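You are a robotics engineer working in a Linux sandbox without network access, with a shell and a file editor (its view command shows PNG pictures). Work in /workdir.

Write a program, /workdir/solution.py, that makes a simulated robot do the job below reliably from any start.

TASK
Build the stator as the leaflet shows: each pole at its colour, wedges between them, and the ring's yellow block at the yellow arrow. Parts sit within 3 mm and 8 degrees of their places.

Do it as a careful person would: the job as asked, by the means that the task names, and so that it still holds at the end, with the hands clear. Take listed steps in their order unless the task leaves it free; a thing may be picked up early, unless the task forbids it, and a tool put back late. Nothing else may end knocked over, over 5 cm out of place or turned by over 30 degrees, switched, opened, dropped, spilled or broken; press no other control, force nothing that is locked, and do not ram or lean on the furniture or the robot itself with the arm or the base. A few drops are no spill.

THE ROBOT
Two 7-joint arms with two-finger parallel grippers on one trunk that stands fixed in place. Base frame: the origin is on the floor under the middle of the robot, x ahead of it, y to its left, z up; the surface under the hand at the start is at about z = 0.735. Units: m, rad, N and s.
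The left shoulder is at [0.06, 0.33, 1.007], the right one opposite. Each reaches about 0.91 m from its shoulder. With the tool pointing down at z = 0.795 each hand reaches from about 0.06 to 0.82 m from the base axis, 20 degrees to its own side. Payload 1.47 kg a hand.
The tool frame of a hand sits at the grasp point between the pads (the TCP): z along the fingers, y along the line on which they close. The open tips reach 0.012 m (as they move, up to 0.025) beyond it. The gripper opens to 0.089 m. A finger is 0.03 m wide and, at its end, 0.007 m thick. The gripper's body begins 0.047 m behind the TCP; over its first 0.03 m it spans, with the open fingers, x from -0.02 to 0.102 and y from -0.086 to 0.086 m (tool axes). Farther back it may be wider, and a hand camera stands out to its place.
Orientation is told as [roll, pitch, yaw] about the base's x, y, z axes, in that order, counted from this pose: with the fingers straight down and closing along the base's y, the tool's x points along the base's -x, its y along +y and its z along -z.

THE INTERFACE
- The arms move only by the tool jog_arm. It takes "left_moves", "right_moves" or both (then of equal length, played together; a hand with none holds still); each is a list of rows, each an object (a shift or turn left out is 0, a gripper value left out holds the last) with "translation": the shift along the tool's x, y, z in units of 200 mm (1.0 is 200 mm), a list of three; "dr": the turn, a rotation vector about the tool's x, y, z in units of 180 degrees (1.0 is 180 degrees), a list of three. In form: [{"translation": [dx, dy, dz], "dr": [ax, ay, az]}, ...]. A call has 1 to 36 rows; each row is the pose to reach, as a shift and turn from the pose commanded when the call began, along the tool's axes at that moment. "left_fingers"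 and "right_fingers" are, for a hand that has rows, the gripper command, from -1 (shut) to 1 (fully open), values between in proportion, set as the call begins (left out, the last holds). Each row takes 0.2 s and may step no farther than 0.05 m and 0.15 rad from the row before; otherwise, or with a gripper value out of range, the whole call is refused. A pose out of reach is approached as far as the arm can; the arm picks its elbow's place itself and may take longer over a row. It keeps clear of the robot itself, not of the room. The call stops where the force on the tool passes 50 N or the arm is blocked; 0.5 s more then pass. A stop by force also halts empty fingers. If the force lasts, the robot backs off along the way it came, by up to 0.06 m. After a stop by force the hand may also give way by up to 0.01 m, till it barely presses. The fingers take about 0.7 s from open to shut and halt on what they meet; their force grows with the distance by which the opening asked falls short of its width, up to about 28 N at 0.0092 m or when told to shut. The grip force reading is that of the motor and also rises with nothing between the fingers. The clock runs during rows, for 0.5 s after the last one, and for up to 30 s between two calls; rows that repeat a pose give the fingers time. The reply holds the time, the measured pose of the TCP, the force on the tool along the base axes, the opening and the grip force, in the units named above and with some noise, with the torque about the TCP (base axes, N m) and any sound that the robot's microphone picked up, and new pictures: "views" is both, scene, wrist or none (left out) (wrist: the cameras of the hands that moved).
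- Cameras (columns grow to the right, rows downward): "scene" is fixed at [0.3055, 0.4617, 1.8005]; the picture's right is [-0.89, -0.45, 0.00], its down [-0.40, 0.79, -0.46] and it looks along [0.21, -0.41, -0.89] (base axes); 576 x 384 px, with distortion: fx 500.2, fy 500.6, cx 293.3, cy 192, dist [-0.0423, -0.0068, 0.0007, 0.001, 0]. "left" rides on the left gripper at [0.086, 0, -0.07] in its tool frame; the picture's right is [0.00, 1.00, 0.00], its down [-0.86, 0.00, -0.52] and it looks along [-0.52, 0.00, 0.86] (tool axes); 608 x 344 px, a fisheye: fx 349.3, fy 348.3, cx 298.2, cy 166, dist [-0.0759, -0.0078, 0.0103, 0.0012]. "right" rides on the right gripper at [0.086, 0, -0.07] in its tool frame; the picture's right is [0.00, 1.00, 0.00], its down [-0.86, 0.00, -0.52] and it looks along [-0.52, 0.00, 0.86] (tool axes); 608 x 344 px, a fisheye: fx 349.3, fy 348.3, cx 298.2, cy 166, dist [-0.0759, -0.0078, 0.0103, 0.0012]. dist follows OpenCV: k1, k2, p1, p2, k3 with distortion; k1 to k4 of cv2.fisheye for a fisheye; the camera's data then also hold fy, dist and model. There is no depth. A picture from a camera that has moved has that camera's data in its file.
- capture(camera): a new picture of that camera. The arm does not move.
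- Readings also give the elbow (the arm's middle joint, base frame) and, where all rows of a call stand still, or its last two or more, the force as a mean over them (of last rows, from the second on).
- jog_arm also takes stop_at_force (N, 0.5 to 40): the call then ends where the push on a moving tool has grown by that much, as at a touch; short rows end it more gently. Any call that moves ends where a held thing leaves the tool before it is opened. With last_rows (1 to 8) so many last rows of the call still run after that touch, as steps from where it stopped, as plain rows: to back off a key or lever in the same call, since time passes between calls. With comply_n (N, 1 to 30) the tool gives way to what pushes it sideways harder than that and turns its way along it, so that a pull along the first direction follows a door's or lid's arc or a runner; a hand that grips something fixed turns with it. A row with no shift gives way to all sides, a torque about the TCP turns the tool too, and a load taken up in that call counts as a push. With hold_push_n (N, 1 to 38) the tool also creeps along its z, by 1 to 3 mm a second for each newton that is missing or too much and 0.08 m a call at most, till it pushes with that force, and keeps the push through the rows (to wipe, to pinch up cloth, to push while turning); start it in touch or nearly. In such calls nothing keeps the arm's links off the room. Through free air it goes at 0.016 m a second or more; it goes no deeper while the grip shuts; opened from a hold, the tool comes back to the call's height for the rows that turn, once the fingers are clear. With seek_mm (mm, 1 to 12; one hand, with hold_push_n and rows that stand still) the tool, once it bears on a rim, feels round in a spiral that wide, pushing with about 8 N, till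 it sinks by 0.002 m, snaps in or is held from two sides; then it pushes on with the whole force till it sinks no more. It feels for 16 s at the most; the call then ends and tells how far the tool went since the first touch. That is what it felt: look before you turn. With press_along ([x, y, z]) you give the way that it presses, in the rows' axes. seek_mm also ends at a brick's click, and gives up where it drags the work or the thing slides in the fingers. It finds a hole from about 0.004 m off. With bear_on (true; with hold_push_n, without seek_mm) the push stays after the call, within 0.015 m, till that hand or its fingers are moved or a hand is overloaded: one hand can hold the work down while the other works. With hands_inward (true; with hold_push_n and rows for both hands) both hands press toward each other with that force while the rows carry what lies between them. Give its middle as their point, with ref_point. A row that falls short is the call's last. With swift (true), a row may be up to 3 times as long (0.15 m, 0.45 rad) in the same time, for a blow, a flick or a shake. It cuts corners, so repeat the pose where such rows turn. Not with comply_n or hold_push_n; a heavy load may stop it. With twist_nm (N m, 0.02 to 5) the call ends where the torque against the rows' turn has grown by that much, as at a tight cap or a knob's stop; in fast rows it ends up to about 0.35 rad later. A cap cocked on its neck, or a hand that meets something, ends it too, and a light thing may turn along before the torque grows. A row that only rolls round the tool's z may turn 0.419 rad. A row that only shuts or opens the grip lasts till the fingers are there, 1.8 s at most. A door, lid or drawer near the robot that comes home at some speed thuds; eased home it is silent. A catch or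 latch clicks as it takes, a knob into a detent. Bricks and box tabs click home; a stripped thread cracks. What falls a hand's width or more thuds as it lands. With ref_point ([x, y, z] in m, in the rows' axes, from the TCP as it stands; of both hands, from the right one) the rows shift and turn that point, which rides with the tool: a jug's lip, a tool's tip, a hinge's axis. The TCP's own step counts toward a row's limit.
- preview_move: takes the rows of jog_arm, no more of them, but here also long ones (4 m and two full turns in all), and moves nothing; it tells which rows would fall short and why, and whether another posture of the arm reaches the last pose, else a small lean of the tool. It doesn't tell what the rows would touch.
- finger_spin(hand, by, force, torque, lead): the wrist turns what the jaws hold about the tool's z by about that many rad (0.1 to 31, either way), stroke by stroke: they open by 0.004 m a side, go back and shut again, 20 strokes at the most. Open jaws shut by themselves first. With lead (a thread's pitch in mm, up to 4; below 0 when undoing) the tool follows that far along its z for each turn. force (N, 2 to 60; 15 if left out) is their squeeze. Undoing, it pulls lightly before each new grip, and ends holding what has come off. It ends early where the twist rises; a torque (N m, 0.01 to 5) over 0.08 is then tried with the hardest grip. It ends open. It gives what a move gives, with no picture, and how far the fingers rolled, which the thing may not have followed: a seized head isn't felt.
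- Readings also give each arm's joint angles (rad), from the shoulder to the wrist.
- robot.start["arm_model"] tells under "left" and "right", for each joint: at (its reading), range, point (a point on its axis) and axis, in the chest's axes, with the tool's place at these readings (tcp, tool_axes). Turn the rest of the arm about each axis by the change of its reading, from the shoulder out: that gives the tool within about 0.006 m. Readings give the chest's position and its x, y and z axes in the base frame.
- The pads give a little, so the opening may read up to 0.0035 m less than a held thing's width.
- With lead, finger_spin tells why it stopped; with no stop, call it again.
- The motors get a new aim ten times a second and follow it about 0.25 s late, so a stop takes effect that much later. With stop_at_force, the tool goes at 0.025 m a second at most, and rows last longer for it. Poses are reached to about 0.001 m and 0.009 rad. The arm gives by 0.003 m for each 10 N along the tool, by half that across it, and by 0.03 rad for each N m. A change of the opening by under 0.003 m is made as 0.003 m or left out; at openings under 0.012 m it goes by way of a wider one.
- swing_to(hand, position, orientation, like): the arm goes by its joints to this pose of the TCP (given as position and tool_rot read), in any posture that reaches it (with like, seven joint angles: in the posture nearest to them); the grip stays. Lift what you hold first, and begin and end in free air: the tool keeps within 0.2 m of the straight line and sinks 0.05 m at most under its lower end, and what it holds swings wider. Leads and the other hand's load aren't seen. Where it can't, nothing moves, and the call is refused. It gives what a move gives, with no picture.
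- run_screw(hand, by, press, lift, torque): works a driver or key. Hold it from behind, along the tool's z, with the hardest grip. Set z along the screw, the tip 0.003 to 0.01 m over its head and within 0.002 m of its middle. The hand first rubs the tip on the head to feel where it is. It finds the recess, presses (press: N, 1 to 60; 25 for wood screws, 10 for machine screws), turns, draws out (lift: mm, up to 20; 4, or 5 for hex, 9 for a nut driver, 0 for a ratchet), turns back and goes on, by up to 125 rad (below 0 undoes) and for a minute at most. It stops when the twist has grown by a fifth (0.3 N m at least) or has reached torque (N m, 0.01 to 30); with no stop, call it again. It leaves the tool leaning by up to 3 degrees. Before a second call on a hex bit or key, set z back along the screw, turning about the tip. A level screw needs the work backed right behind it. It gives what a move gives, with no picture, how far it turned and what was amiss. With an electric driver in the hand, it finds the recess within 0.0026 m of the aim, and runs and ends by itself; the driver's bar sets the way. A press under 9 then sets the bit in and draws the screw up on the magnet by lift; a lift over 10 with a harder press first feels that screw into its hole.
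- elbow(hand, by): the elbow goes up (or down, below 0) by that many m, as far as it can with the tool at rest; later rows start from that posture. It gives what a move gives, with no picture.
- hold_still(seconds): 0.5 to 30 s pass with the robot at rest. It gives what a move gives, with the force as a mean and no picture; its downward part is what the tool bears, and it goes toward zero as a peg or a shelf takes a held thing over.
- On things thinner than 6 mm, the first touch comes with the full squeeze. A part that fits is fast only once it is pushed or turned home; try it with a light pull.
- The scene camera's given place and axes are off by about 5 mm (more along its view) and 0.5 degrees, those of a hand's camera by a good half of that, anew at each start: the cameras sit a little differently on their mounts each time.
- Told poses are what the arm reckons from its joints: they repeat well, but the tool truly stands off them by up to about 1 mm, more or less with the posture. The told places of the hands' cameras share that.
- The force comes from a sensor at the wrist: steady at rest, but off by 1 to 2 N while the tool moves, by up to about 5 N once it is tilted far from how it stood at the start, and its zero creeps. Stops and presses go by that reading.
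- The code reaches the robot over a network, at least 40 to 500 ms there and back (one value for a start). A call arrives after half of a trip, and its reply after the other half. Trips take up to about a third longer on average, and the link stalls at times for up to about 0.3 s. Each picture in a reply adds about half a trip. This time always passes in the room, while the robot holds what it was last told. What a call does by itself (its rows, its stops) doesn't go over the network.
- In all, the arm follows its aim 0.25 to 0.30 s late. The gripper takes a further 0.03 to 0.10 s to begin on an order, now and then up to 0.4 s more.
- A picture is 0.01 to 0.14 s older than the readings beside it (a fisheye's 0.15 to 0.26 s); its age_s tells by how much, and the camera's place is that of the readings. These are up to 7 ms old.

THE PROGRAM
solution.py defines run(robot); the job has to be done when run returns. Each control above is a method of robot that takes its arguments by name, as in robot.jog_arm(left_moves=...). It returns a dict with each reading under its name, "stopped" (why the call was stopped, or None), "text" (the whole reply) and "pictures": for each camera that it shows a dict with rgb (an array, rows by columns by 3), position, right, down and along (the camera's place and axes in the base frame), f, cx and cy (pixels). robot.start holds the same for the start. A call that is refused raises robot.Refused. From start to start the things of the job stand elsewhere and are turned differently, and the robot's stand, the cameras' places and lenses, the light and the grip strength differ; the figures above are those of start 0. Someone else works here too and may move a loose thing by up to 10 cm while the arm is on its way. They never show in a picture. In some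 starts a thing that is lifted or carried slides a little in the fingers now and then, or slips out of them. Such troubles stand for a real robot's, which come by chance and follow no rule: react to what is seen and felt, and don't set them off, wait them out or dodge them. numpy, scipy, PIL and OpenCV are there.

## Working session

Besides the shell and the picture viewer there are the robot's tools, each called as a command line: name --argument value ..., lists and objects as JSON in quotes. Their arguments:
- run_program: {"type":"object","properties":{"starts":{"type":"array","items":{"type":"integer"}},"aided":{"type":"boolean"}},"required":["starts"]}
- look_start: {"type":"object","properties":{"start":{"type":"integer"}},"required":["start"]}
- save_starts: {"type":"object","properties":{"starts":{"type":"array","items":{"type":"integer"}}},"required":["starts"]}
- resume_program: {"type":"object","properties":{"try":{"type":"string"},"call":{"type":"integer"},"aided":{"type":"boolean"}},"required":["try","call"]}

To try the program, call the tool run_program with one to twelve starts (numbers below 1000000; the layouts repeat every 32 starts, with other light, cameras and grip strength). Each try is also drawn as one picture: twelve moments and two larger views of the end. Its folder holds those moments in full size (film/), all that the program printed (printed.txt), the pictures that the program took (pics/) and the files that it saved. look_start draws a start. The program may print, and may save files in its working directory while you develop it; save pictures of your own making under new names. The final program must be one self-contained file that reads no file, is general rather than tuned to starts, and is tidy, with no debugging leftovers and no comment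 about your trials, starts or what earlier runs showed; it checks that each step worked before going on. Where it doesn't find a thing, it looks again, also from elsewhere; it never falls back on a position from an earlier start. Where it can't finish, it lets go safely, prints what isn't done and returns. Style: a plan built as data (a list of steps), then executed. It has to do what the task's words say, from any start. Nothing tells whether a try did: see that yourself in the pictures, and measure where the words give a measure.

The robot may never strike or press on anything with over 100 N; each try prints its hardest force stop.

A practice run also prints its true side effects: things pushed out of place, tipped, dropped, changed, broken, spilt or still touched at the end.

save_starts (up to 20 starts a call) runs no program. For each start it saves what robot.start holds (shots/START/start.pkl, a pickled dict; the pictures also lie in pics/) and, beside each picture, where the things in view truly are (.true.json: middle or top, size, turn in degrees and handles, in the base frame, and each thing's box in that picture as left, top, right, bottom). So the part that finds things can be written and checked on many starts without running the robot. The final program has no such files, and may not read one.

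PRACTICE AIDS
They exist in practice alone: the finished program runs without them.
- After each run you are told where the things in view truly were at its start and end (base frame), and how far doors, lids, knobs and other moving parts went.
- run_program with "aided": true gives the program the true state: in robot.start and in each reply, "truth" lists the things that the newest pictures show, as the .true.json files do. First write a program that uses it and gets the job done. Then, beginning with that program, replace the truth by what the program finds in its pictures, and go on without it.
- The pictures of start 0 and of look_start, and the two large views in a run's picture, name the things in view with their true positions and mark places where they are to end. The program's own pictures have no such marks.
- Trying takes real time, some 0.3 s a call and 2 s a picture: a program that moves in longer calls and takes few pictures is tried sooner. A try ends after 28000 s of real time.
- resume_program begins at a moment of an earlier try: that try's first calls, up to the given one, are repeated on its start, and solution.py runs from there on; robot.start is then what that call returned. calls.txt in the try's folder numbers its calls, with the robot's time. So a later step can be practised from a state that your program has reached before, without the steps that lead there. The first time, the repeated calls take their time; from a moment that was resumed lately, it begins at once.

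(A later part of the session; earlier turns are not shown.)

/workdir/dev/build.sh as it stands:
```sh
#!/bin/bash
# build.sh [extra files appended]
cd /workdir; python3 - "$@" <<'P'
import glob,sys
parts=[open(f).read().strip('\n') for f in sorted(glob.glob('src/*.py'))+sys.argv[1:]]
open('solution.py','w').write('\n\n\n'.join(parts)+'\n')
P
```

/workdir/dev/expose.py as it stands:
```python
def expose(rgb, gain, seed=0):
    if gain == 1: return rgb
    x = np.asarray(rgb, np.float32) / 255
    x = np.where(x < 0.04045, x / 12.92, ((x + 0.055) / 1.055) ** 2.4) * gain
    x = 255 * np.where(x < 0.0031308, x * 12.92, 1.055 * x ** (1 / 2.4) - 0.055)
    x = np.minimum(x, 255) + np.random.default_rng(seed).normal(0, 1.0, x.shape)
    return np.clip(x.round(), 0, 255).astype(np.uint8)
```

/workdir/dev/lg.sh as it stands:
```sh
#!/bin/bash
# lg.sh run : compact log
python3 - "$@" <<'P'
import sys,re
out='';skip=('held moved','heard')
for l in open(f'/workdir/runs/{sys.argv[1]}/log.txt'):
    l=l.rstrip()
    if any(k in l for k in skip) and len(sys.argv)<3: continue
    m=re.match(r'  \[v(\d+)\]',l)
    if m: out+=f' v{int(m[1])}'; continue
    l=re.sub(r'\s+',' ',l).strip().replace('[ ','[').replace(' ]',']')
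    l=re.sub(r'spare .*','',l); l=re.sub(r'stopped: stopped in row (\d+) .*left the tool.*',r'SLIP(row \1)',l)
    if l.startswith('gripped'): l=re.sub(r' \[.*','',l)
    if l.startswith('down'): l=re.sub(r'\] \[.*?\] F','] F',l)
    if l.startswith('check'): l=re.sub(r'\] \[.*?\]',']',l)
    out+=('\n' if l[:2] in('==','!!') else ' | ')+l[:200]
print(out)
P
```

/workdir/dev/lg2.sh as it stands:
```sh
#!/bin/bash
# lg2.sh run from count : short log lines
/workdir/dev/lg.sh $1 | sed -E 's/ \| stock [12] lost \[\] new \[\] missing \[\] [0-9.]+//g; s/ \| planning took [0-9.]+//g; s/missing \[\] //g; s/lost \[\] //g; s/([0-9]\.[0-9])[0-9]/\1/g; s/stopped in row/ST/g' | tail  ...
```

```bash
cd /workdir; for r in 3078 3088 3102; do echo "#### $r"; dev/lg2.sh 034_start$r 1 9 900; done; cat dev/show.py dev/cl.py dev/ts.py
```

```text
#### 3078

!! GAINS {'left': 6, 'right': 1} v1 v2 v3 v4 v5 v6 v7 | stock 1 new 4 missing ['white pole', 'wedge', 'ring'] 0.6 v8 v9 v10 v11 | stock 1 new [('wedge', [587, -312, 780], 0), ('wedge', [588, -374, 780], 0), ('wedge', [653, -373, 780], 0), ('wedge', [652, -249, 780], 0), ('ring', [772, -314, 767], 0)] missing ['white pole v12 v13 | stock 2 new [] missing ['white pole', 'wedge'] 45.6 v14 v15 | stock 2 new [] missing ['white pole', 'wedge'] 122.9 v16 v17 | stock 2 new [('wedge', [589, -251, 775], 0)] missing ['white pole', 'wedge'] 0.5 v18 v19 | stock 2 new [('wedge', [652, -311, 780], 0)] missing ['white pole'] 32.0 v20 v21 | stock 2 new [] missing ['white pole'] 39.0 v22 v23 | stock 2 new [] missing ['white pole'] 22.6 v24 v25 | stock 2 new [('white pole', [707, 142, 784], 0), ('white pole', [892, -203, 759], 93)] 58.1 v26 | sight 0.6
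== red pole right 0 0.5 lean 20.1 [618.2 65.2 783.3] tilt 0.1 gripcost 0.1 gap 6.0 -> [744.4 -74.8 759.4] 0 | gripped 18.0 18.0 v27 | in hand 0.7 | down [0.4 -1.1 40.8] F [-0.9 0.2 -1.6] True  v28 | in hand 0.6 | down [1.4 -0.4 40.3] F [-0.6 -0.1 -2.2] True  v29 | in hand 0.6 | down [-1.3 0.3 -1.9] F [-0.4 -1.9 -2.2] False  v30 | check [-0.5 0.2 -0.3] 0.6 v31 | sight 0.6
== red pole left 1 1.6 lean 40.0 [809. 52.9 784.1] tilt 0.0 gripcost 0.6 gap 6.0 -> [659.8 -123.8 759.4] 0 | gripped 13.9 14.0 v32 | in hand 0.6 | down [-0.4 -0. -2.6] F [1.1 -0.9 -1.3] False  v33 | check [0. -0.1 0.7] 0.6 v34 | sight 0.5
== white pole left 0 1.1 lean 30.1 [707.9 142.1 784.] tilt 0.1 gripcost 0.4 gap 6.0 -> [702. -50.5 759.4] 0 | gripped 13.9 14.0 v35 | in hand 0.6 | down [0.2 0.3 0.5] F [0.5 1.1 2.7] False  v36 | check [-0.1 0.1 1.] 0.6 v37 v38 | sight 0.1 | stock 2 lost ['white pole'] new [] missing ['white pole'] 83.1 v39 | stock 1 new [] missing ['white pole'] 0.2 v40 | weak 0.5 | stock 1 new [] missing ['white pole'] 1.6 v41 v42 | stock 2 new [] missing ['white pole'] 14.8 v43 v44 | stock 2 new [] missing ['white pole'] 0.2 v45 v46 | stock 2 new [] missing ['white pole'] 29.3 v47 v48 | stock 2 new [] missing ['white pole'] 23.1 v49 v50 | stock 2 new [] missing ['white pole'] 20.9 v51 v52 | stock 2 new [] missing ['white pole'] 28.3 v53 v54 | stock 2 new [] missing ['white pole'] 39.8 v55 v56 | stock 2 new [] missing ['white pole'] 62.3 v57 v58 | stock 2 new [] missing ['white pole'] 0.4 v59 v60 | sto
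!! seat white pole 2 of 2: no white pole is to be seen and reached [739.9 223.5 911.2] 726.6 v65 v66 v67 | stock 2 new [] missing ['white pole'] 43.1 v68 | weak 0.1 | stock 1 lost ['blue pole'] new [('blue pole', [724, 61, 785], 0)] missing ['white pole'] 0.2 v69 | weak 0.5 | stock 1 new [] missing ['white pole'] 0.6 v70 v71 | stock 2 new [] missing ['white pole'] 30.7 v72 v73 | stock 2 new [] missing ['white pole'] 0.1 v74 v75 | stock 2 new [] missing ['white pole'] 29.0 v76 v77 | stock 2 new [('white pole', [896, -217, 762], 82)] 15.2 v78 v79 | sight 0.1 | stock 2 lost ['white pole'] new [] missing ['white pole'] 28.1 v80 | stock 1 new [] missing ['white pole'] 0.0 v81 | weak 0.5 | weak 0.4 | stock 1 new [] missing ['white pole'] 0.6 v82 v83 | stock 2 new [] missing ['white pole'] 47.4 v84 v85 | stock 2 new [] missing ['white pole'] 0.1 v86 v87 | stock 2 new [] missing ['white pole'] 1
!! seat white pole 2 of 2: no white pole is to be seen and reached [740.5 223.5 911.5] 1506.4 v130 v131 v132 | stock 2 new [] missing ['white pole'] 28.4 v133 | stock 1 new [] missing ['white pole'] 0.0 v134 | weak 0.5 | weak 0.4 | stock 1 new [] missing ['white pole'] 0.7 v135 v136 | stock 2 new [] missing ['white pole'] 23.0 v137 v138 | stock 2 new [] missing ['white pole'] 0.1 v139 v140 | stock 2 new [] missing ['white pole'] 17.2 v141 v142 | stock 2 new [('white pole', [894, -222, 766], 70)] 24.0 v143 v144 | sight 0.1 | stock 2 lost ['white pole'] new [] missing ['white pole'] 15.2 v145 | stock 1 new [] missing ['white pole'] 0.1 v146 | weak 0.4 | stock 1 new [] missing ['white pole'] 1.6 v147 v148 | stock 2 new [] missing ['white pole'] 21.5 v149 v150 | stock 2 new [] missing ['white pole'] 0.1 v151 v152 | stock 2 new [] missing ['white pole'] 15.8 v153 v154 | stock 2 new [] missing
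!! seat white pole 2 of 2: no white pole is to be seen and reached [739.9 223.2 911.4] 1975.7 v171 v172 v173 | stock 2 new [] missing ['white pole'] 34.0 v174 | stock 1 new [] missing ['white pole'] 0.1 v175 | weak 0.5 | stock 1 new [] missing ['white pole'] 1.2 v176 v177 | stock 2 new [] missing ['white pole'] 14.3 v178 v179 | stock 2 new [] missing ['white pole'] 0.1 v180 v181 | stock 2 new [] missing ['white pole'] 23.2 v182 v183 | stock 2 new [('white pole', [900, -220, 757], 82)] 22.5 v184 v185 | sight 0.1 | stock 2 lost ['white pole'] new [] missing ['white pole'] 20.9 v186 | stock 1 new [] missing ['white pole'] 0.0 v187 | weak 0.5 | weak 0.4 | stock 1 lost ['wedge'] new [] missing ['white pole', 'wedge'] 0.8 v188 v189 | stock 2 new [] missing ['white pole', 'wedge'] 19.6 v190 v191 | stock 2 new [] missing ['white pole', 'wedge'] 0.0 v192 v193 | stock 2 new [('wedge', [653, -311, 
!! seat white pole 2 of 2: no white pole is to be seen and reached [680.3 -149.8 911.4] 2283.8 v198 v199 v200 | stock 2 new [] missing ['white pole'] 19.4 v201 | stock 1 new [] missing ['white pole'] 0.1 v202 | weak 0.5 | stock 1 new [] missing ['white pole'] 1.5 v203 v204 | stock 2 new [] missing ['white pole'] 13.3 v205 v206 | stock 2 new [] missing ['white pole'] 0.1 v207 v208 | stock 2 new [] missing ['white pole'] 23.4 v209 v210 | stock 2 new [('white pole', [893, -222, 766], 70)] 21.1 v211 v212 | sight 0.1 | stock 2 lost ['white pole'] new [] missing ['white pole'] 24.8 v213 | stock 1 new [] missing ['white pole'] 0.0 v214 | weak 0.4 | weak 0.5 | stock 1 new [] missing ['white pole'] 0.6 v215 v216 | stock 2 new [] missing ['white pole'] 52.9 v217 v218 | stock 2 new [] missing ['white pole'] 0.1 v219 v220 | stock 2 new [] missing ['white pole'] 32.9 v221 v222 | stock 2 new [] missin
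#### 3088

!! GAINS {'left': 4, 'right': 1} v1 v2 v3 v4 v5 v6 v7 | stock 1 new 4 missing ['white pole', 'wedge', 'ring'] 1.0 v8 v9 v10 v11 | stock 1 new [('wedge', [587, -262, 780], 0), ('wedge', [587, -324, 780], 0), ('wedge', [587, -200, 780], 0), ('wedge', [652, -323, 780], 0), ('wedge', [652, -262, 780], 0), ('wedge', [652, -19 v12 v13 | stock 2 new [] missing ['white pole'] 35.0 v14 v15 | stock 2 new [] missing ['white pole'] 95.1 v16 v17 | stock 2 new [] missing ['white pole'] 0.3 v18 v19 | stock 2 new [] missing ['white pole'] 24.5 v20 v21 | stock 2 new [('white pole', [707, 191, 785], 0), ('white pole', [901, -154, 760], 90)] 26.4 v22 | sight 0.6
== red pole right 1 1.1 lean 20.0 [618. 114.9 783.8] tilt 0.1 gripcost 0.3 gap 6.0 -> [659.5 -73.9 759.4] 0 | gripped 14.0 14.0 v23 | in hand 0.7 | down [0.1 -0.1 0.1] F [-0.7 0.2 -0.1] True  v24 | check [0.1 0.2 0.7] 0.6 v25 | sight 0.6
== red pole left 0 4.4 lean 40.0 [797.8 114.2 784.3] tilt 0.0 gripcost 0.4 gap 6.0 -> [744.1 -25. 759.3] 0 | gripped 17.9 18.0 v26 | in hand 0.6 | down [0.1 -0.5 -0.2] F [-0.1 0.6 -0.] True  v27 | check [-0.1 -0. 0.3] 0.6 v28 | sight 0.6
== white pole left 0 0.9 lean 20.0 [706.8 191.2 784.8] tilt 0.0 gripcost 0.3 gap 6.0 -> [701.8 -0.6 759.3] 0 | gripped 14.0 14.0 v29 | in hand 0.6 | down [0.2 0.1 0.2] F [0.2 0. -1.5] True  v30 | check [0.2 -0.2 1.2] 0.6 v31 v32 | sight 0.1 | stock 2 lost ['white pole'] new [] missing ['white pole'] 72.5 v33 | stock 1 new [] missing ['white pole'] 0.0 v34 | weak 0.5 | stock 1 new [] missing ['white pole'] 0.7 v35 v36 | stock 2 new [] missing ['white pole'] 57.2 v37 v38 | stock 2 new [] missing ['white pole'] 0.2 v39 v40 | stock 2 new [] missing ['white pole'] 30.0 v41 v42 | stock 2 new [('white pole', [904, -157, 757], 89)] 52.4 v43 v44 | sight 0.1 | stock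 2 lost ['white pole'] new [] missing ['white pole'] 26.2 v45 | stock 1 new [] missing ['white pole'] 0.0 v46 | weak 0.5 | stock 1 new [] missing ['white pole'] 0.9 v47 v48 | stock 2 new [] missing ['white pole'] 44.6 v49 v50 | stock 2 
!! seat white pole 2 of 2: no white pole is to be seen and reached [682.9 -99.9 911.8] 525.9 v55 v56 v57 | stock 2 new [] missing ['white pole'] 11.6 v58 | stock 1 new [] missing ['white pole'] 0.2 v59 | stock 1 new [] missing ['white pole'] 2.2 v60 v61 | stock 2 new [] missing ['white pole'] 30.4 v62 v63 | stock 2 new [] missing ['white pole'] 0.3 v64 v65 | stock 2 new [] missing ['white pole'] 20.1 v66 v67 | stock 2 new [('white pole', [903, -154, 758], 107)] 23.1 v68 v69 | sight 0.1 | stock 2 lost ['white pole'] new [] missing ['white pole'] 26.4 v70 | stock 1 new [] missing ['white pole'] 0.1 v71 | weak 0.5 | stock 1 new [] missing ['white pole'] 0.8 v72 v73 | stock 2 new [] missing ['white pole'] 41.4 v74 v75 | stock 2 new [] missing ['white pole'] 0.1 v76 v77 | stock 2 new [] missing ['white pole'] 17.8 v78 v79 | stock 2 new [('white pole', [904, -156, 758], 91)] 40.5 v80 v81 | sig
!! seat white pole 2 of 2: no white pole is to be seen and reached [683.7 -100.4 911.4] 1013.9 v104 v105 v106 | stock 2 new [] missing ['white pole'] 17.1 v107 | stock 1 new [] missing ['white pole'] 0.2 v108 | stock 1 new [] missing ['white pole'] 2.5 v109 v110 | stock 2 new [] missing ['white pole'] 30.1 v111 v112 | stock 2 new [] missing ['white pole'] 0.2 v113 v114 | stock 2 new [] missing ['white pole'] 17.1 v115 v116 | stock 2 new [('white pole', [901, -156, 761], 89)] 17.3 v117 v118 | sight 0.1 | stock 2 lost ['white pole'] new [] missing ['white pole'] 21.8 v119 | stock 1 new [] missing ['white pole'] 0.0 v120 | stock 1 new [] missing ['white pole']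 0.8 v121 v122 | stock 2 new [] missing ['white pole'] 44.5 v123 v124 | stock 2 new [] missing ['white pole'] 0.1 v125 v126 | stock 2 new [] missing ['white pole'] 21.0 v127 v128 | stock 2 new [('white pole', [900, -153, 762], 108)] 21
!! seat white pole 2 of 2: no white pole is to be seen and reached [683.5 -101.1 911.] 1905.9 v189 v190 v191 v192 v193 | sight 0.1 | stock 2 lost ['white pole'] new [] missing ['white pole'] 17.0 v194 | stock 1 new [] missing ['white pole'] 0.1 v195 | stock 1 new [] missing ['white pole'] 1.4 v196 v197 | stock 2 new [] missing ['white pole'] 29.6 v198 v199 | stock 2 new [] missing ['white pole'] 0.1 v200 v201 | stock 2 new [] missing ['white pole'] 16.5 v202 v203 | stock 2 new [('white pole', [899, -152, 764], 90)] 22.0 v204 v205 | sight 0.1 | stock 2 lost ['white pole'] new [] missing ['white pole'] 27.9 v206 | stock 1 new [] missing ['white pole'] 0.0 v207 | stock 1 new [] missing ['white pole'] 0.6 v208 v209 | stock 2 new [] missing ['white pole'] 36.2 v210 v211 | stock 2 new [] missing ['white pole'] 0.2 v212 v213 | stock 2 new [] missing ['white pole'] 21.0 v214 v215 | stock 2 new [
!! seat white pole 2 of 2: no white pole is to be seen and reached [683.3 -100.4 911.3] 2681.5 v266 v267 v268 v269 v270 | sight 0.1 | stock 2 lost ['white pole'] new [] missing ['white pole'] 19.5 v271 | stock 1 new [] missing ['white pole'] 0.1 v272 | stock 1 new [] missing ['white pole'] 1.5 v273 v274 | stock 2 new [] missing ['white pole'] 27.9 v275 v276 | stock 2 new [] missing ['white pole'] 0.1 v277 v278 | stock 2 new [] missing ['white pole'] 17.4 v279 v280 | stock 2 new [('white pole', [901, -154, 761], 95)] 24.2 v281 v282 | sight 0.1 | stock 2 lost ['white pole'] new [] missing ['white pole'] 16.0 v283 | stock 1 new [] missing ['white pole'] 0.0 v284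 | stock 1 new [] missing ['white pole'] 0.7 v285 v286 | stock 2 new [] missing ['white pole'] 15.9 v287 v288 | stock 2 new [] missing ['white pole'] 0.1 v289 v290 | stock 2 new [] missing ['white pole'] 28.5 v291 v292 | stock 2 new 
#### 3102

!! GAINS {'left': 6, 'right': 1} v1 v2 v3 v4 v5 | stock 1 new 4 missing ['white pole', 'wedge', 'ring'] 0.7 v6 v7 v8 v9 | stock 1 new [('wedge', [587, -261, 779], 0), ('wedge', [587, -323, 779], 0), ('wedge', [587, -199, 779], 0), ('wedge', [652, -323, 779], 0), ('wedge', [652, -262, 779], 0), ('wedge', [652, -19 v10 v11 | stock 2 new [] missing ['white pole'] 96.3 v12 v13 | stock 2 new [] missing ['white pole'] 0.6 v14 v15 | stock 2 new [] missing ['white pole'] 62.0 v16 v17 | stock 2 new [('white pole', [706, 193, 783], 0), ('white pole', [900, -154, 754], 106)] 42.6 v18 | sight 0.7
== red pole right 1 1.4 lean 10.0 [599.3 100.3 782.9] tilt 0.0 gripcost 0.2 gap 6.0 -> [659.3 -73.8 758.8] 0 | gripped 14.1 14.0 v19 | in hand 0.7 | down [-0.4 -0.1 -0.4] F [0.5 -0.1 1.5] False  v20 | check [0.1 -0.2 0.4] 0.6 v21 | sight 0.7
== red pole left 0 4.3 lean 40.1 [798.7 116.2 783.9] tilt 0.1 gripcost 0.4 gap 6.0 -> [743.9 -24.8 758.7] 0 | gripped 18.1 18.0 v22 | in hand 0.6 | down [-0.1 -0.1 -0.3] F [-0.1 -0. -0.1] False  v23 | check [0.5 -0.3 2.2] 0.7 v24 | sight 0.6
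== white pole left 0 0.9 lean 19.9 [707. 192.9 782.7] tilt 0.0 gripcost 0.3 gap 6.0 -> [701.5 -0.5 758.7] 0 | gripped 14.1 14.0 v25 | in hand 0.5 | down [-0. 0.6 -1.8] F [0.8 0.4 -0.1] False  v26 | check [0.2 -0.3 0.8] 0.6 v27 v28 | sight 0.1 | stock 2 lost ['white pole'] new [] missing ['white pole'] 34.2 v29 | stock 1 new [] missing ['white pole'] 0.1 v30 | stock 1 new [] missing ['white pole'] 1.5 v31 v32 | stock 2 new [] missing ['white pole'] 43.0 v33 v34 | stock 2 new [] missing ['white pole'] 0.5 v35 v36 | stock 2 new [] missing ['white pole'] 51.3 v37 v38 | stock 2 new [('white pole', [899, -160, 756], 111)] 41.8 v39 v40 | sight 0.1 | stock 2 lost ['white pole'] new [] missing ['white pole'] 24.7 v41 | stock 1 new [] missing ['white pole'] 0.1 v42 | stock 1 new [] missing ['white pole'] 1.5 v43 v44 | stock 2 new [] missing ['white pole'] 16.0 v45 v46 | stock 2 new [] missing ['wh
!! seat white pole 2 of 2: no white pole is to be seen and reached [741.9 275.1 911.8] 734.5 v67 v68 v69 | stock 2 new [] missing ['white pole'] 30.0 v70 | stock 1 new [] missing ['white pole'] 0.0 v71 | stock 1 new [] missing ['white pole'] 0.7 v72 v73 | stock 2 new [] missing ['white pole'] 21.2 v74 v75 | stock 2 new [] missing ['white pole'] 0.5 v76 v77 | stock 2 new [] missing ['white pole'] 45.3 v78 v79 | stock 2 new [] missing ['white pole'] 27.3 v80 v81 | stock 2 new [] missing ['white pole'] 29.6 v82 v83 | stock 2 new [] missing ['white pole'] 38.1 v84 v85 | stock 2 new [] missing ['white pole'] 38.7 v86 v87 | stock 2 new [] missing ['white pole'] 29.8 v88 v89 | stock 2 new [] missing ['white pole'] 9.0 v90 v91 | stock 2 new [] missing ['white pole'] 0.1 v92 v93 | stock 2 new [] missing ['white pole'] 0.1 v94 v95 | stock 2 new [] missing ['white pole'] 0.0 v96 | stock 1 new [] mi
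!! seat white pole 2 of 2: no white pole is to be seen and reached [684.8 -101.9 911.8] 1422.0 v130 v131 v132 | stock 2 new [] missing ['white pole'] 34.2 v133 | stock 1 new [] missing ['white pole'] 0.0 v134 | stock 1 new [] missing ['white pole'] 1.4 v135 v136 | stock 2 new [] missing ['white pole'] 27.5 v137 v138 | stock 2 new [] missing ['white pole'] 0.3 v139 v140 | stock 2 new [] missing ['white pole'] 28.6 v141 v142 | stock 2 new [] missing ['white pole'] 36.1 v143 v144 | stock 2 new [] missing ['white pole'] 22.5 v145 v146 | stock 2 new [] missing ['white pole'] 50.7 v147 v148 | stock 2 new [] missing ['white pole'] 46.4 v149 v150 | stock 2 new [('white pole', [902, -186, 773], 129)] 27.0 v151 v152 | sight 0.1 | stock 2 lost ['white pole'] new [] missing ['white pole'] 29.3 v153 | stock 1 new [] missing ['white pole'] 0.1 v154 | stock 1 new [] missing ['white pole'] 1.0 v155 v156
!! seat white pole 2 of 2: no white pole is to be seen and reached [684.9 -101.9 911.3] 2387.3 v211 v212 v213 | stock 2 new [] missing ['white pole'] 38.8 v214 | stock 1 new [] missing ['white pole'] 0.1 v215 | stock 1 new [] missing ['white pole'] 1.2 v216 v217 | stock 2 new [] missing ['white pole'] 12.3 v218 v219 | stock 2 new [] missing ['white pole'] 0.3 v220 v221 | stock 2 new [] missing ['white pole'] 36.5 v222 v223 | stock 2 new [('white pole', [898, -176, 764], 70)] 18.9 v224 v225 | sight 0.1 | stock 2 lost ['white pole'] new [] missing ['white pole'] 42.0 v226 | stock 1 new [] missing ['white pole'] 0.0 v227 | stock 1 new [] missing ['white pole'] 1.6 v228 v229 | stock 2 new [] missing ['white pole'] 22.4 v230 v231 | stock 2 new [] missing ['white pole'] 0.2 v232 v233 | stock 2 new [] missing ['white pole'] 31.9 v234 v235 | stock 2 new [('white pole', [899, -153, 754], 108)] 19
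!! seat white pole 2 of 2: no white pole is to be seen and reached [685.3 -101.5 911.6] 3405.5 v296 v297 v298 v299 v300 | sight 0.1 | stock 2 lost ['white pole'] new [] missing ['white pole'] 14.4 v301 | stock 1 new [] missing ['white pole'] 0.1 v302 | stock 1 new [] missing ['white pole'] 1.4 v303 v304 | stock 2 new [] missing ['white pole'] 16.2 v305 v306 | stock 2 new [] missing ['white pole'] 0.2 v307 v308 | stock 2 new [] missing ['white pole'] 29.4 v309 v310 | stock 2 new [('white pole', [900, -154, 754], 106)] 16.6 v311 v312 | sight 0.1 | stock 2 lost ['white pole'] new [] missing ['white pole'] 14.6 v313 | stock 1 new [] missing ['white pole'] 0.1 v314 | stock 1 new [] missing ['white pole'] 0.7 v315 v316 | stock 2 new [] missing ['white pole'] 21.8 v317 v318 | stock 2 new [] missing ['white pole'] 0.2 v319 v320 | stock 2 new [] missing ['white pole'] 26.7 v321 v322 | stock 2 new
exec(open('/workdir/dev/load.py').read())
import sys
def load(run,n):
    f=glob.glob(f'/workdir/runs/{run}/v{int(n):03d}_*.pkl')[0]; d=pickle.load(open(f,'rb'))
    v,tool,d=load_view(f,d['camera']); K={k.name:k for k in KINDS}
    parts=[Part(K[a],b,c) for a,b,c in d.get('parts',[])]
    return v,tool,d,parts,(K[d['kind']] if d['kind'] else None)
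if __name__=='__main__':
    run=sys.argv[1]; sc=float(sys.argv[2]); ims=[]
    for n in sys.argv[3:]:
        raw=n.endswith('r'); v,tool,d,parts,kind=load(run,n.rstrip('r'))
        items=[p.body for p in parts]
        if kind:
            pose=fit([v],kind.shape,tool@d['held'],AS_GRIPPED,(),tool@frame((0,0,.02)),WIDE); items.append((kind.shape,pose))
        if d.get('yoke') is not None: items.append((YOKE,fit([v],YOKE,d['yoke'],YOKE_PLAY,items,raised(d['yoke'],YOKE_RIM))))
        im=np.ascontiguousarray(overlay(v,[] if raw else items,sc=sc)); cv2.putText(im,n,(5,20),0,.7,(0,255,255),2); ims.append(im)
    c=max(1,int(1900//ims[0].shape[1])); c=min(c,len(ims))
    while len(ims)%c: ims.append(ims[0]*0)
    cv2.imwrite('/workdir/view/a.png',np.vstack([np.hstack(ims[i:i+c]) for i in range(0,len(ims),c)]))
# cl.py run n... : class maps
exec(open('/workdir/dev/show.py').read().split("if __name__")[0])
pal=np.array([(255,0,0),(200,100,30),(0,0,255),(0,255,0),(255,255,0),(0,200,200),(255,255,255),(120,120,120),(70,50,30),(220,190,140),(0,0,0),(40,40,40),(255,0,255)],np.uint8)
ims=[]
for a in sys.argv[2:]:
    v,tool,d,parts,kind=load(sys.argv[1],a)
    ims.append(np.hstack([(255*(v.rgb/255).clip(0,1)**.8).astype(np.uint8),pal[v.classes]]))
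cv2.imwrite('/workdir/view/a.png',cv2.resize(np.vstack(ims),None,fx=1.5,fy=1.5,interpolation=cv2.INTER_NEAREST)[:,:,::-1])
# ts.py run:n,m ... : stereo search with what was known at view n (parts near the yoke or tilted are dropped)
exec(open('/workdir/dev/show.py').read().split("if __name__")[0])
DEBUG=1; ims=[]
for a in sys.argv[1:]:
    run,ns=a.split(':'); run=f'{run.split("_")[0]}_start{run.split("_")[1]}'; L=[load(run,n) for n in ns.split(',')]
    views=[l[0] for l in L]; yoke=L[0][2]['yoke']
    parts=[p for p in L[0][3] if p.seat is not None or (tilt_of(p.pose)<0.1 and norm((p.middle-yoke[:3,3])[:2])>0.1 and abs(p.pose[2,3]-BOARD_Z)<0.012)]
    n=len(parts); t=time.time(); print('--',a,'base',(norm(views[0].eye-views[1].eye)*1000).round(),'missing',[k.name for k in KINDS if count(parts,k)<len(k.seats)])
    S=Search(views,yoke,parts); S.run(); print('t',round(time.time()-t,1))
    c=parts[n].middle if len(parts)>n else yoke[:3,3]+(0,0,.05); size=300
    for v in views:
        u=v.project(c); r=0.07*350/norm(c-v.eye); sc=3
        im=np.ascontiguousarray(overlay(v,[p.body for p in parts[n:]],sc=sc)); M=np.array([[size/(2*r*sc),0,0],[0,size/(2*r*sc),0]]); M[:,2]=size/2-M[0,0]*u*sc
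        im=cv2.warpAffine(im,M,(size,size),flags=cv2.INTER_AREA); cv2.putText(im,a,(5,20),0,.5,(0,255,255),1); ims.append(im)
c=min(len(ims),6)
while len(ims)%c: ims.append(ims[0]*0)
cv2.imwrite('/workdir/view/a.png',np.vstack([np.hstack(ims[i:i+c]) for i in range(0,len(ims),c)]))
```

```bash
cd /workdir && export OMP_NUM_THREADS=1; python dev/cl.py 034_start3078 7 12 24; ls runs/034_start3078/v0[0-4]*.pkl | xargs -n1 basename | tr '\n' ' '
```

```text
v001_left.pkl v002_left.pkl v003_left.pkl v004_left.pkl v005_left.pkl v006_left.pkl v007_left.pkl v008_right.pkl v009_right.pkl v010_right.pkl v011_right.pkl v012_left.pkl v013_left.pkl v014_left.pkl v015_left.pkl v016_left.pkl v017_left.pkl v018_right.pkl v019_right.pkl v020_right.pkl v021_right.pkl v022_right.pkl v023_right.pkl v024_right.pkl v025_right.pkl v026_right.pkl v027_right.pkl v028_right.pkl v029_right.pkl v030_right.pkl v031_left.pkl v032_left.pkl v033_left.pkl v034_left.pkl v035_left.pkl v036_left.pkl v037_right.pkl v038_right.pkl v039_left.pkl v040_right.pkl v041_left.pkl v042_left.pkl v043_left.pkl v044_left.pkl v045_right.pkl v046_right.pkl v047_right.pkl v048_right.pkl v049_right.pkl 
```

View /workdir/view/a.png

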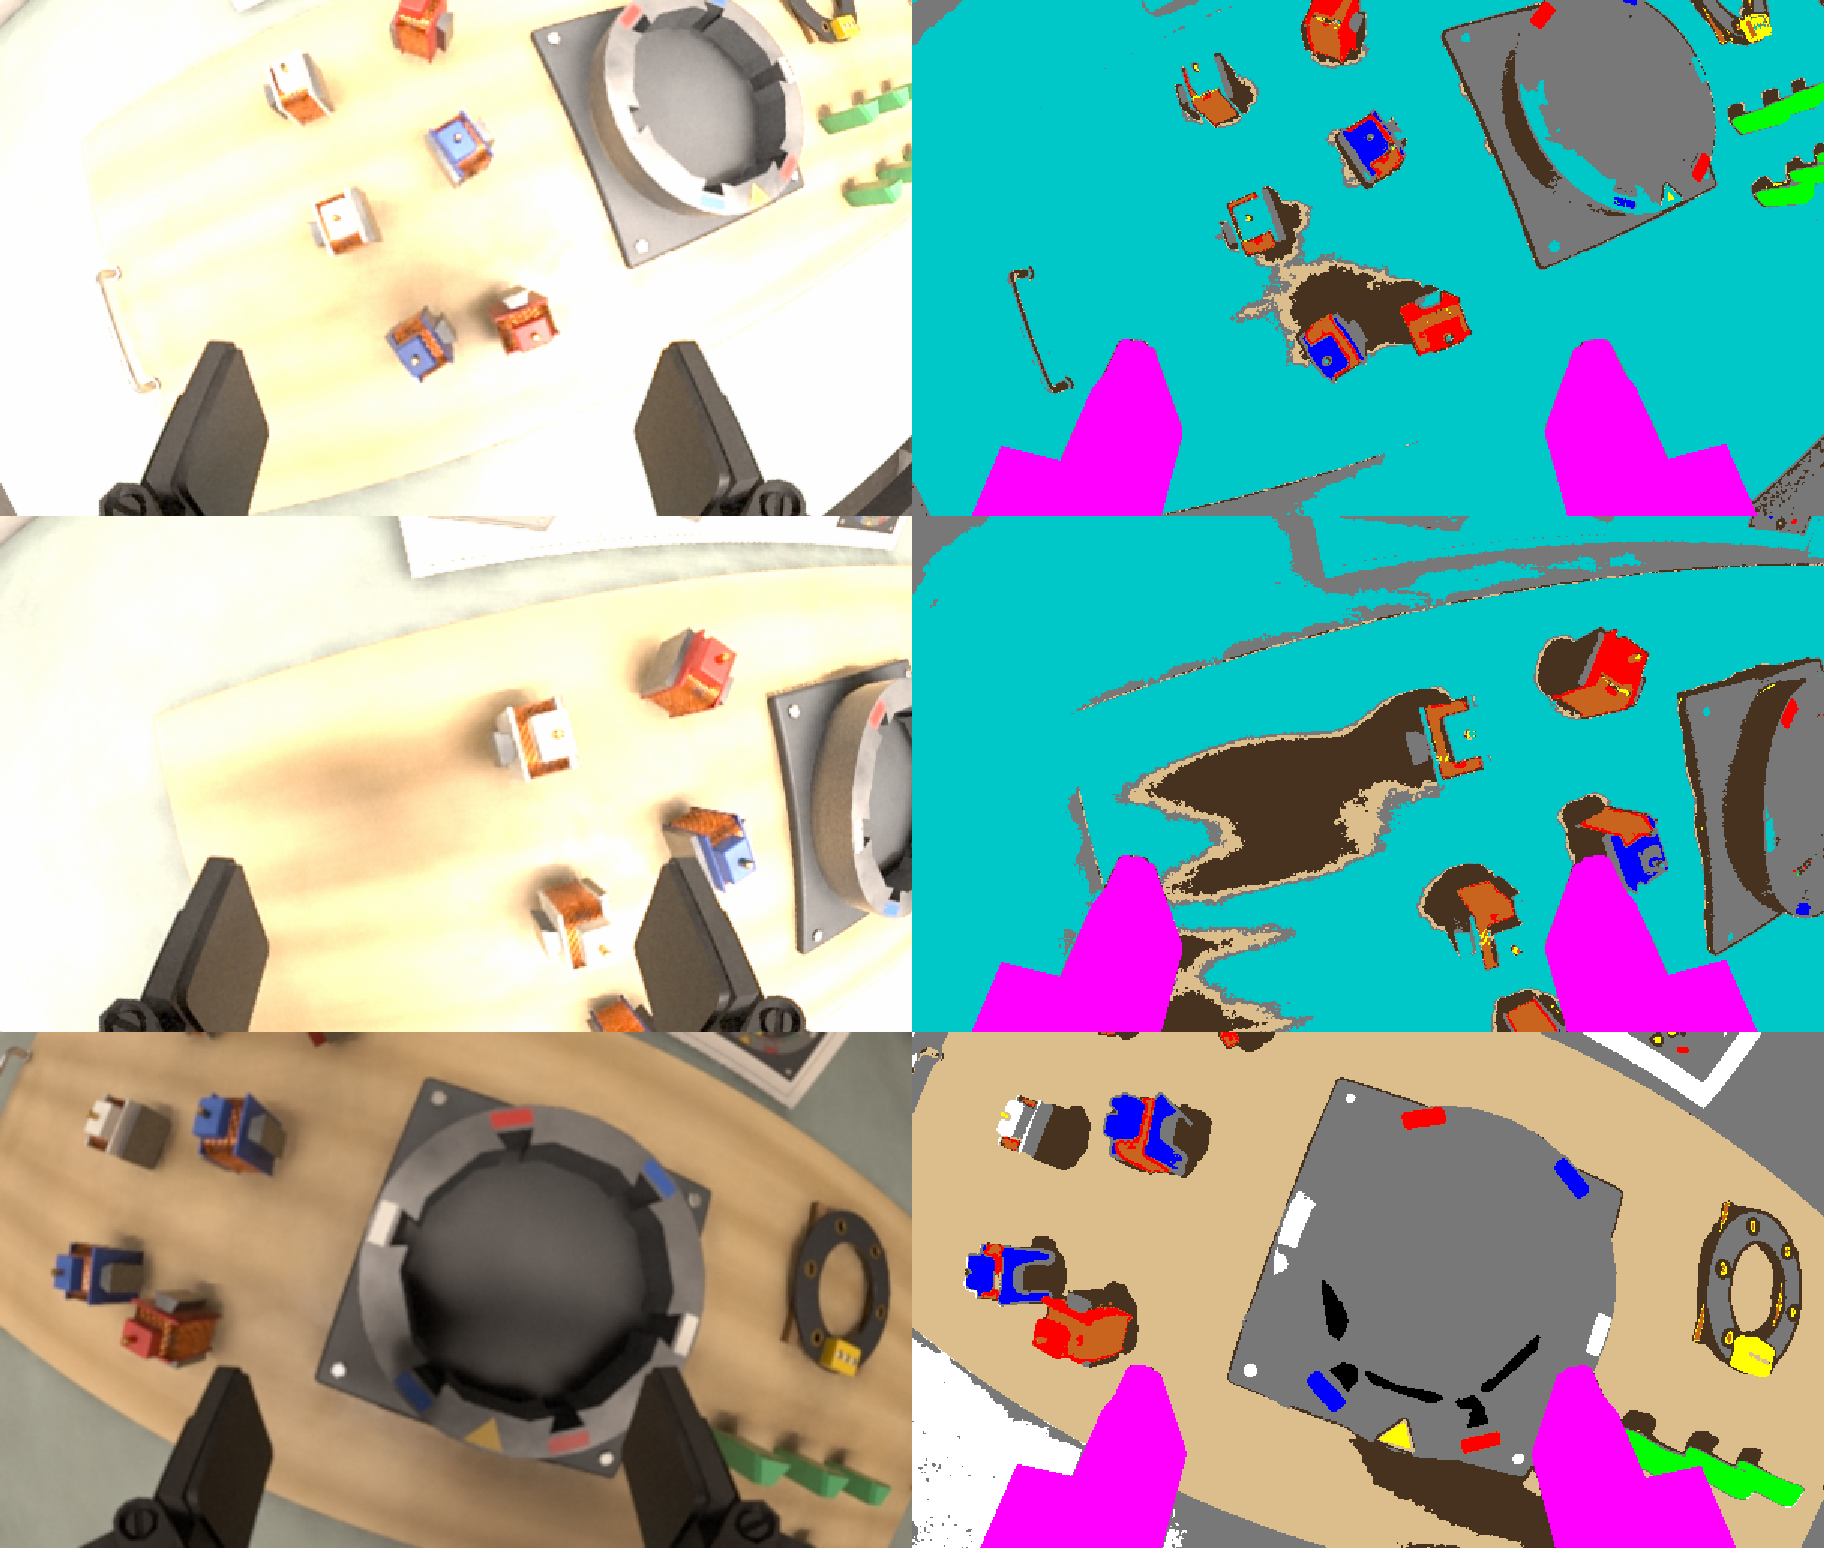

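```bash
cd /workdir && export OMP_NUM_THREADS=1; cp -r src /tmp/src_v7; dev/build.sh; cat dev/load.py | head -50; cat dev/ed.py; python dev/ts.py 034_3078:24,25 034_3088:20,21 034_3102:16,17 2>&1 | tail -60
```

```text
import glob,pickle,time,os
def LOG(*a): pass
for f in sorted(glob.glob('/workdir/src/*.py')): exec(compile(open(f).read(),f,'exec'))
exec(open('/workdir/dev/expose.py').read())
def truth_parts(truth):
    parts=[];yoke=None
    for t in truth:
        n=t['name']
        if 'yoke' in n: yoke=yawed(np.radians(t['yaw']+90),(t['centre'][0],t['centre'][1],BOARD_Z)); continue
        k=[k for k in KINDS if (k.name.split()[0] in n and 'pole' in n and 'pole' in k.name) or (k.name==n.split()[-1])]
        if k:
            parts.append(Part(k[0],yawed(np.radians(t['yaw']+90),(t['centre'][0],t['centre'][1],t['foot_top_z'][0]))))
    return yoke,parts
def overlay(v,items,sc=2,gm=0.8):
    im=cv2.resize((255*(v.rgb/255).clip(0,1)**gm).astype(np.uint8),None,fx=sc,fy=sc,interpolation=cv2.INTER_CUBIC)
    for k,(sh,T) in enumerate(items):
        i=sh.edges_shown(place(inv(T),v.eye)); P=place(T,sh.edge[i]); P=P[v.open_to(P,items[:k]+items[k+1:])]
        for u in v.project(P): cv2.circle(im,tuple(np.round(((u+.5)*sc-.5)*16).astype(int)),10,(0,255,255),-1,cv2.LINE_AA,4)
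    return im[:,:,::-1]
def reply_pose(d,side):
    p=frame(d[side+'_position']); p[:3,:3]=Rotation.from_euler('xyz',d[side+'_tool_rot']).as_matrix()@DOWN; return p
def told(picture):
    left,_,right=np.linalg.svd(np.array([picture["right"], picture["down"], picture["along"]], float).T)
    T=frame(picture['position']); T[:3,:3]=left@right; return T
def load_view(f,camera=None):
    d=pickle.load(open(f,'rb')); side=f[:-4].split('_')[-1]; tool=reply_pose(d,side); pic=dict(d['pictures'][side]); pic['rgb']=expose(pic['rgb'],float(os.environ.get('GAIN',1)))
    return View(pic,told(pic) if camera is None else tool@camera,[(FINGER,p) for p in finger_poses(tool,d[side+'_opening'])]),tool,d
PAL=np.array([(0,0,255),(0,110,230),(255,60,0),(0,200,0),(0,255,255),(255,255,255),(90,90,90),(50,80,100),(130,180,210),(60,60,60),(0,0,0)],np.uint8)
def merit(v,kind,pose,bl=()): return best_fit([v],kind,[pose],bl)[0]
def start_truth(s):
    import json
    things={}
    for f in glob.glob(f'/workdir/shots/{s%32}/pics/*.true.json'):
        for t in json.load(open(f))['things']: things[t['name'],tuple(t['centre'])]=t
    return truth_parts(things.values())
def sub(f, old, new):
    f='/workdir/src/'+f; s=open(f).read(); assert s.count(old)==1,(f,old,s.count(old)); open(f,'w').write(s.replace(old,new))
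def cut(f, a, b, new=''):
    f='/workdir/src/'+f; s=open(f).read(); i=s.index(a); j=s.index(b,i) if b else len(s); open(f,'w').write(s[:i]+new+s[j:])
-- 034_3078:24,25 base 80.0 missing ['white pole']
white pole 8 0.58 0.26 (array([ 886., -215.,  785.]), 0)
white pole 8 0.58 0.75 (array([707., 142., 784.]), 0)
white pole 0 0.58 0.0 False
white pole 8 0.58 0.37 (array([526., -25., 784.]), 8)
   patch 1782 [ 899. -214.  753.]
white pole 12 0.6399999999999999 0.23 (array([ 885., -214.,  765.]), 90)
   patch 111 [685. -29. 806.]
white pole 0 0.6399999999999999 0.0 False
   patch 111 [591. -34. 877.]
white pole 1 0.6399999999999999 0.29 (array([581., -43., 880.]), 4)
   patch 1782 [ 899. -214.  753.]
   patch 1782 [ 899. -214.  753.]
white pole 18 0.45 0.48 (array([ 892., -203.,  759.]), 93)
t 14.1
-- 034_3088:20,21 base 80.0 missing ['white pole']
white pole 8 0.58 0.4 (array([ 877., -118.,  783.]), 3)
white pole 8 0.58 0.83 (array([707., 191., 785.]), 0)
   patch 2654 [ 902. -177.  755.]
white pole 12 0.6399999999999999 0.55 (array([ 901., -154.,  760.]), 90)
   patch 2654 [ 902. -177.  755.]
   patch 2654 [ 902. -177.  755.]
white pole 18 0.45 0.55 (array([ 901., -154.,  760.]), 90)
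t 11.7
-- 034_3102:16,17 base 80.0 missing ['white pole']
white pole 8 0.58 0.29 (array([ 878., -160.,  784.]), 0)
white pole 8 0.58 0.38 (array([527.,  14., 786.]), 3)
white pole 8 0.58 0.79 (array([706., 193., 783.]), 0)
white pole 0 0.58 0.0 False
   patch 2139 [ 905. -160.  754.]
white pole 12 0.6399999999999999 0.25 (array([ 882., -145.,  767.]), 90)
   patch 1150 [595.  -1. 877.]
white pole 1 0.6399999999999999 0.02 (array([595., -14., 892.]), 90)
   patch 70 [627.  25. 760.]
white pole 0 0.6399999999999999 0.0 False
   patch 2139 [ 905. -160.  754.]
   patch 2139 [ 905. -160.  754.]
white pole 18 0.45 0.53 (array([ 900., -154.,  754.]), 106)
t 15.0
```

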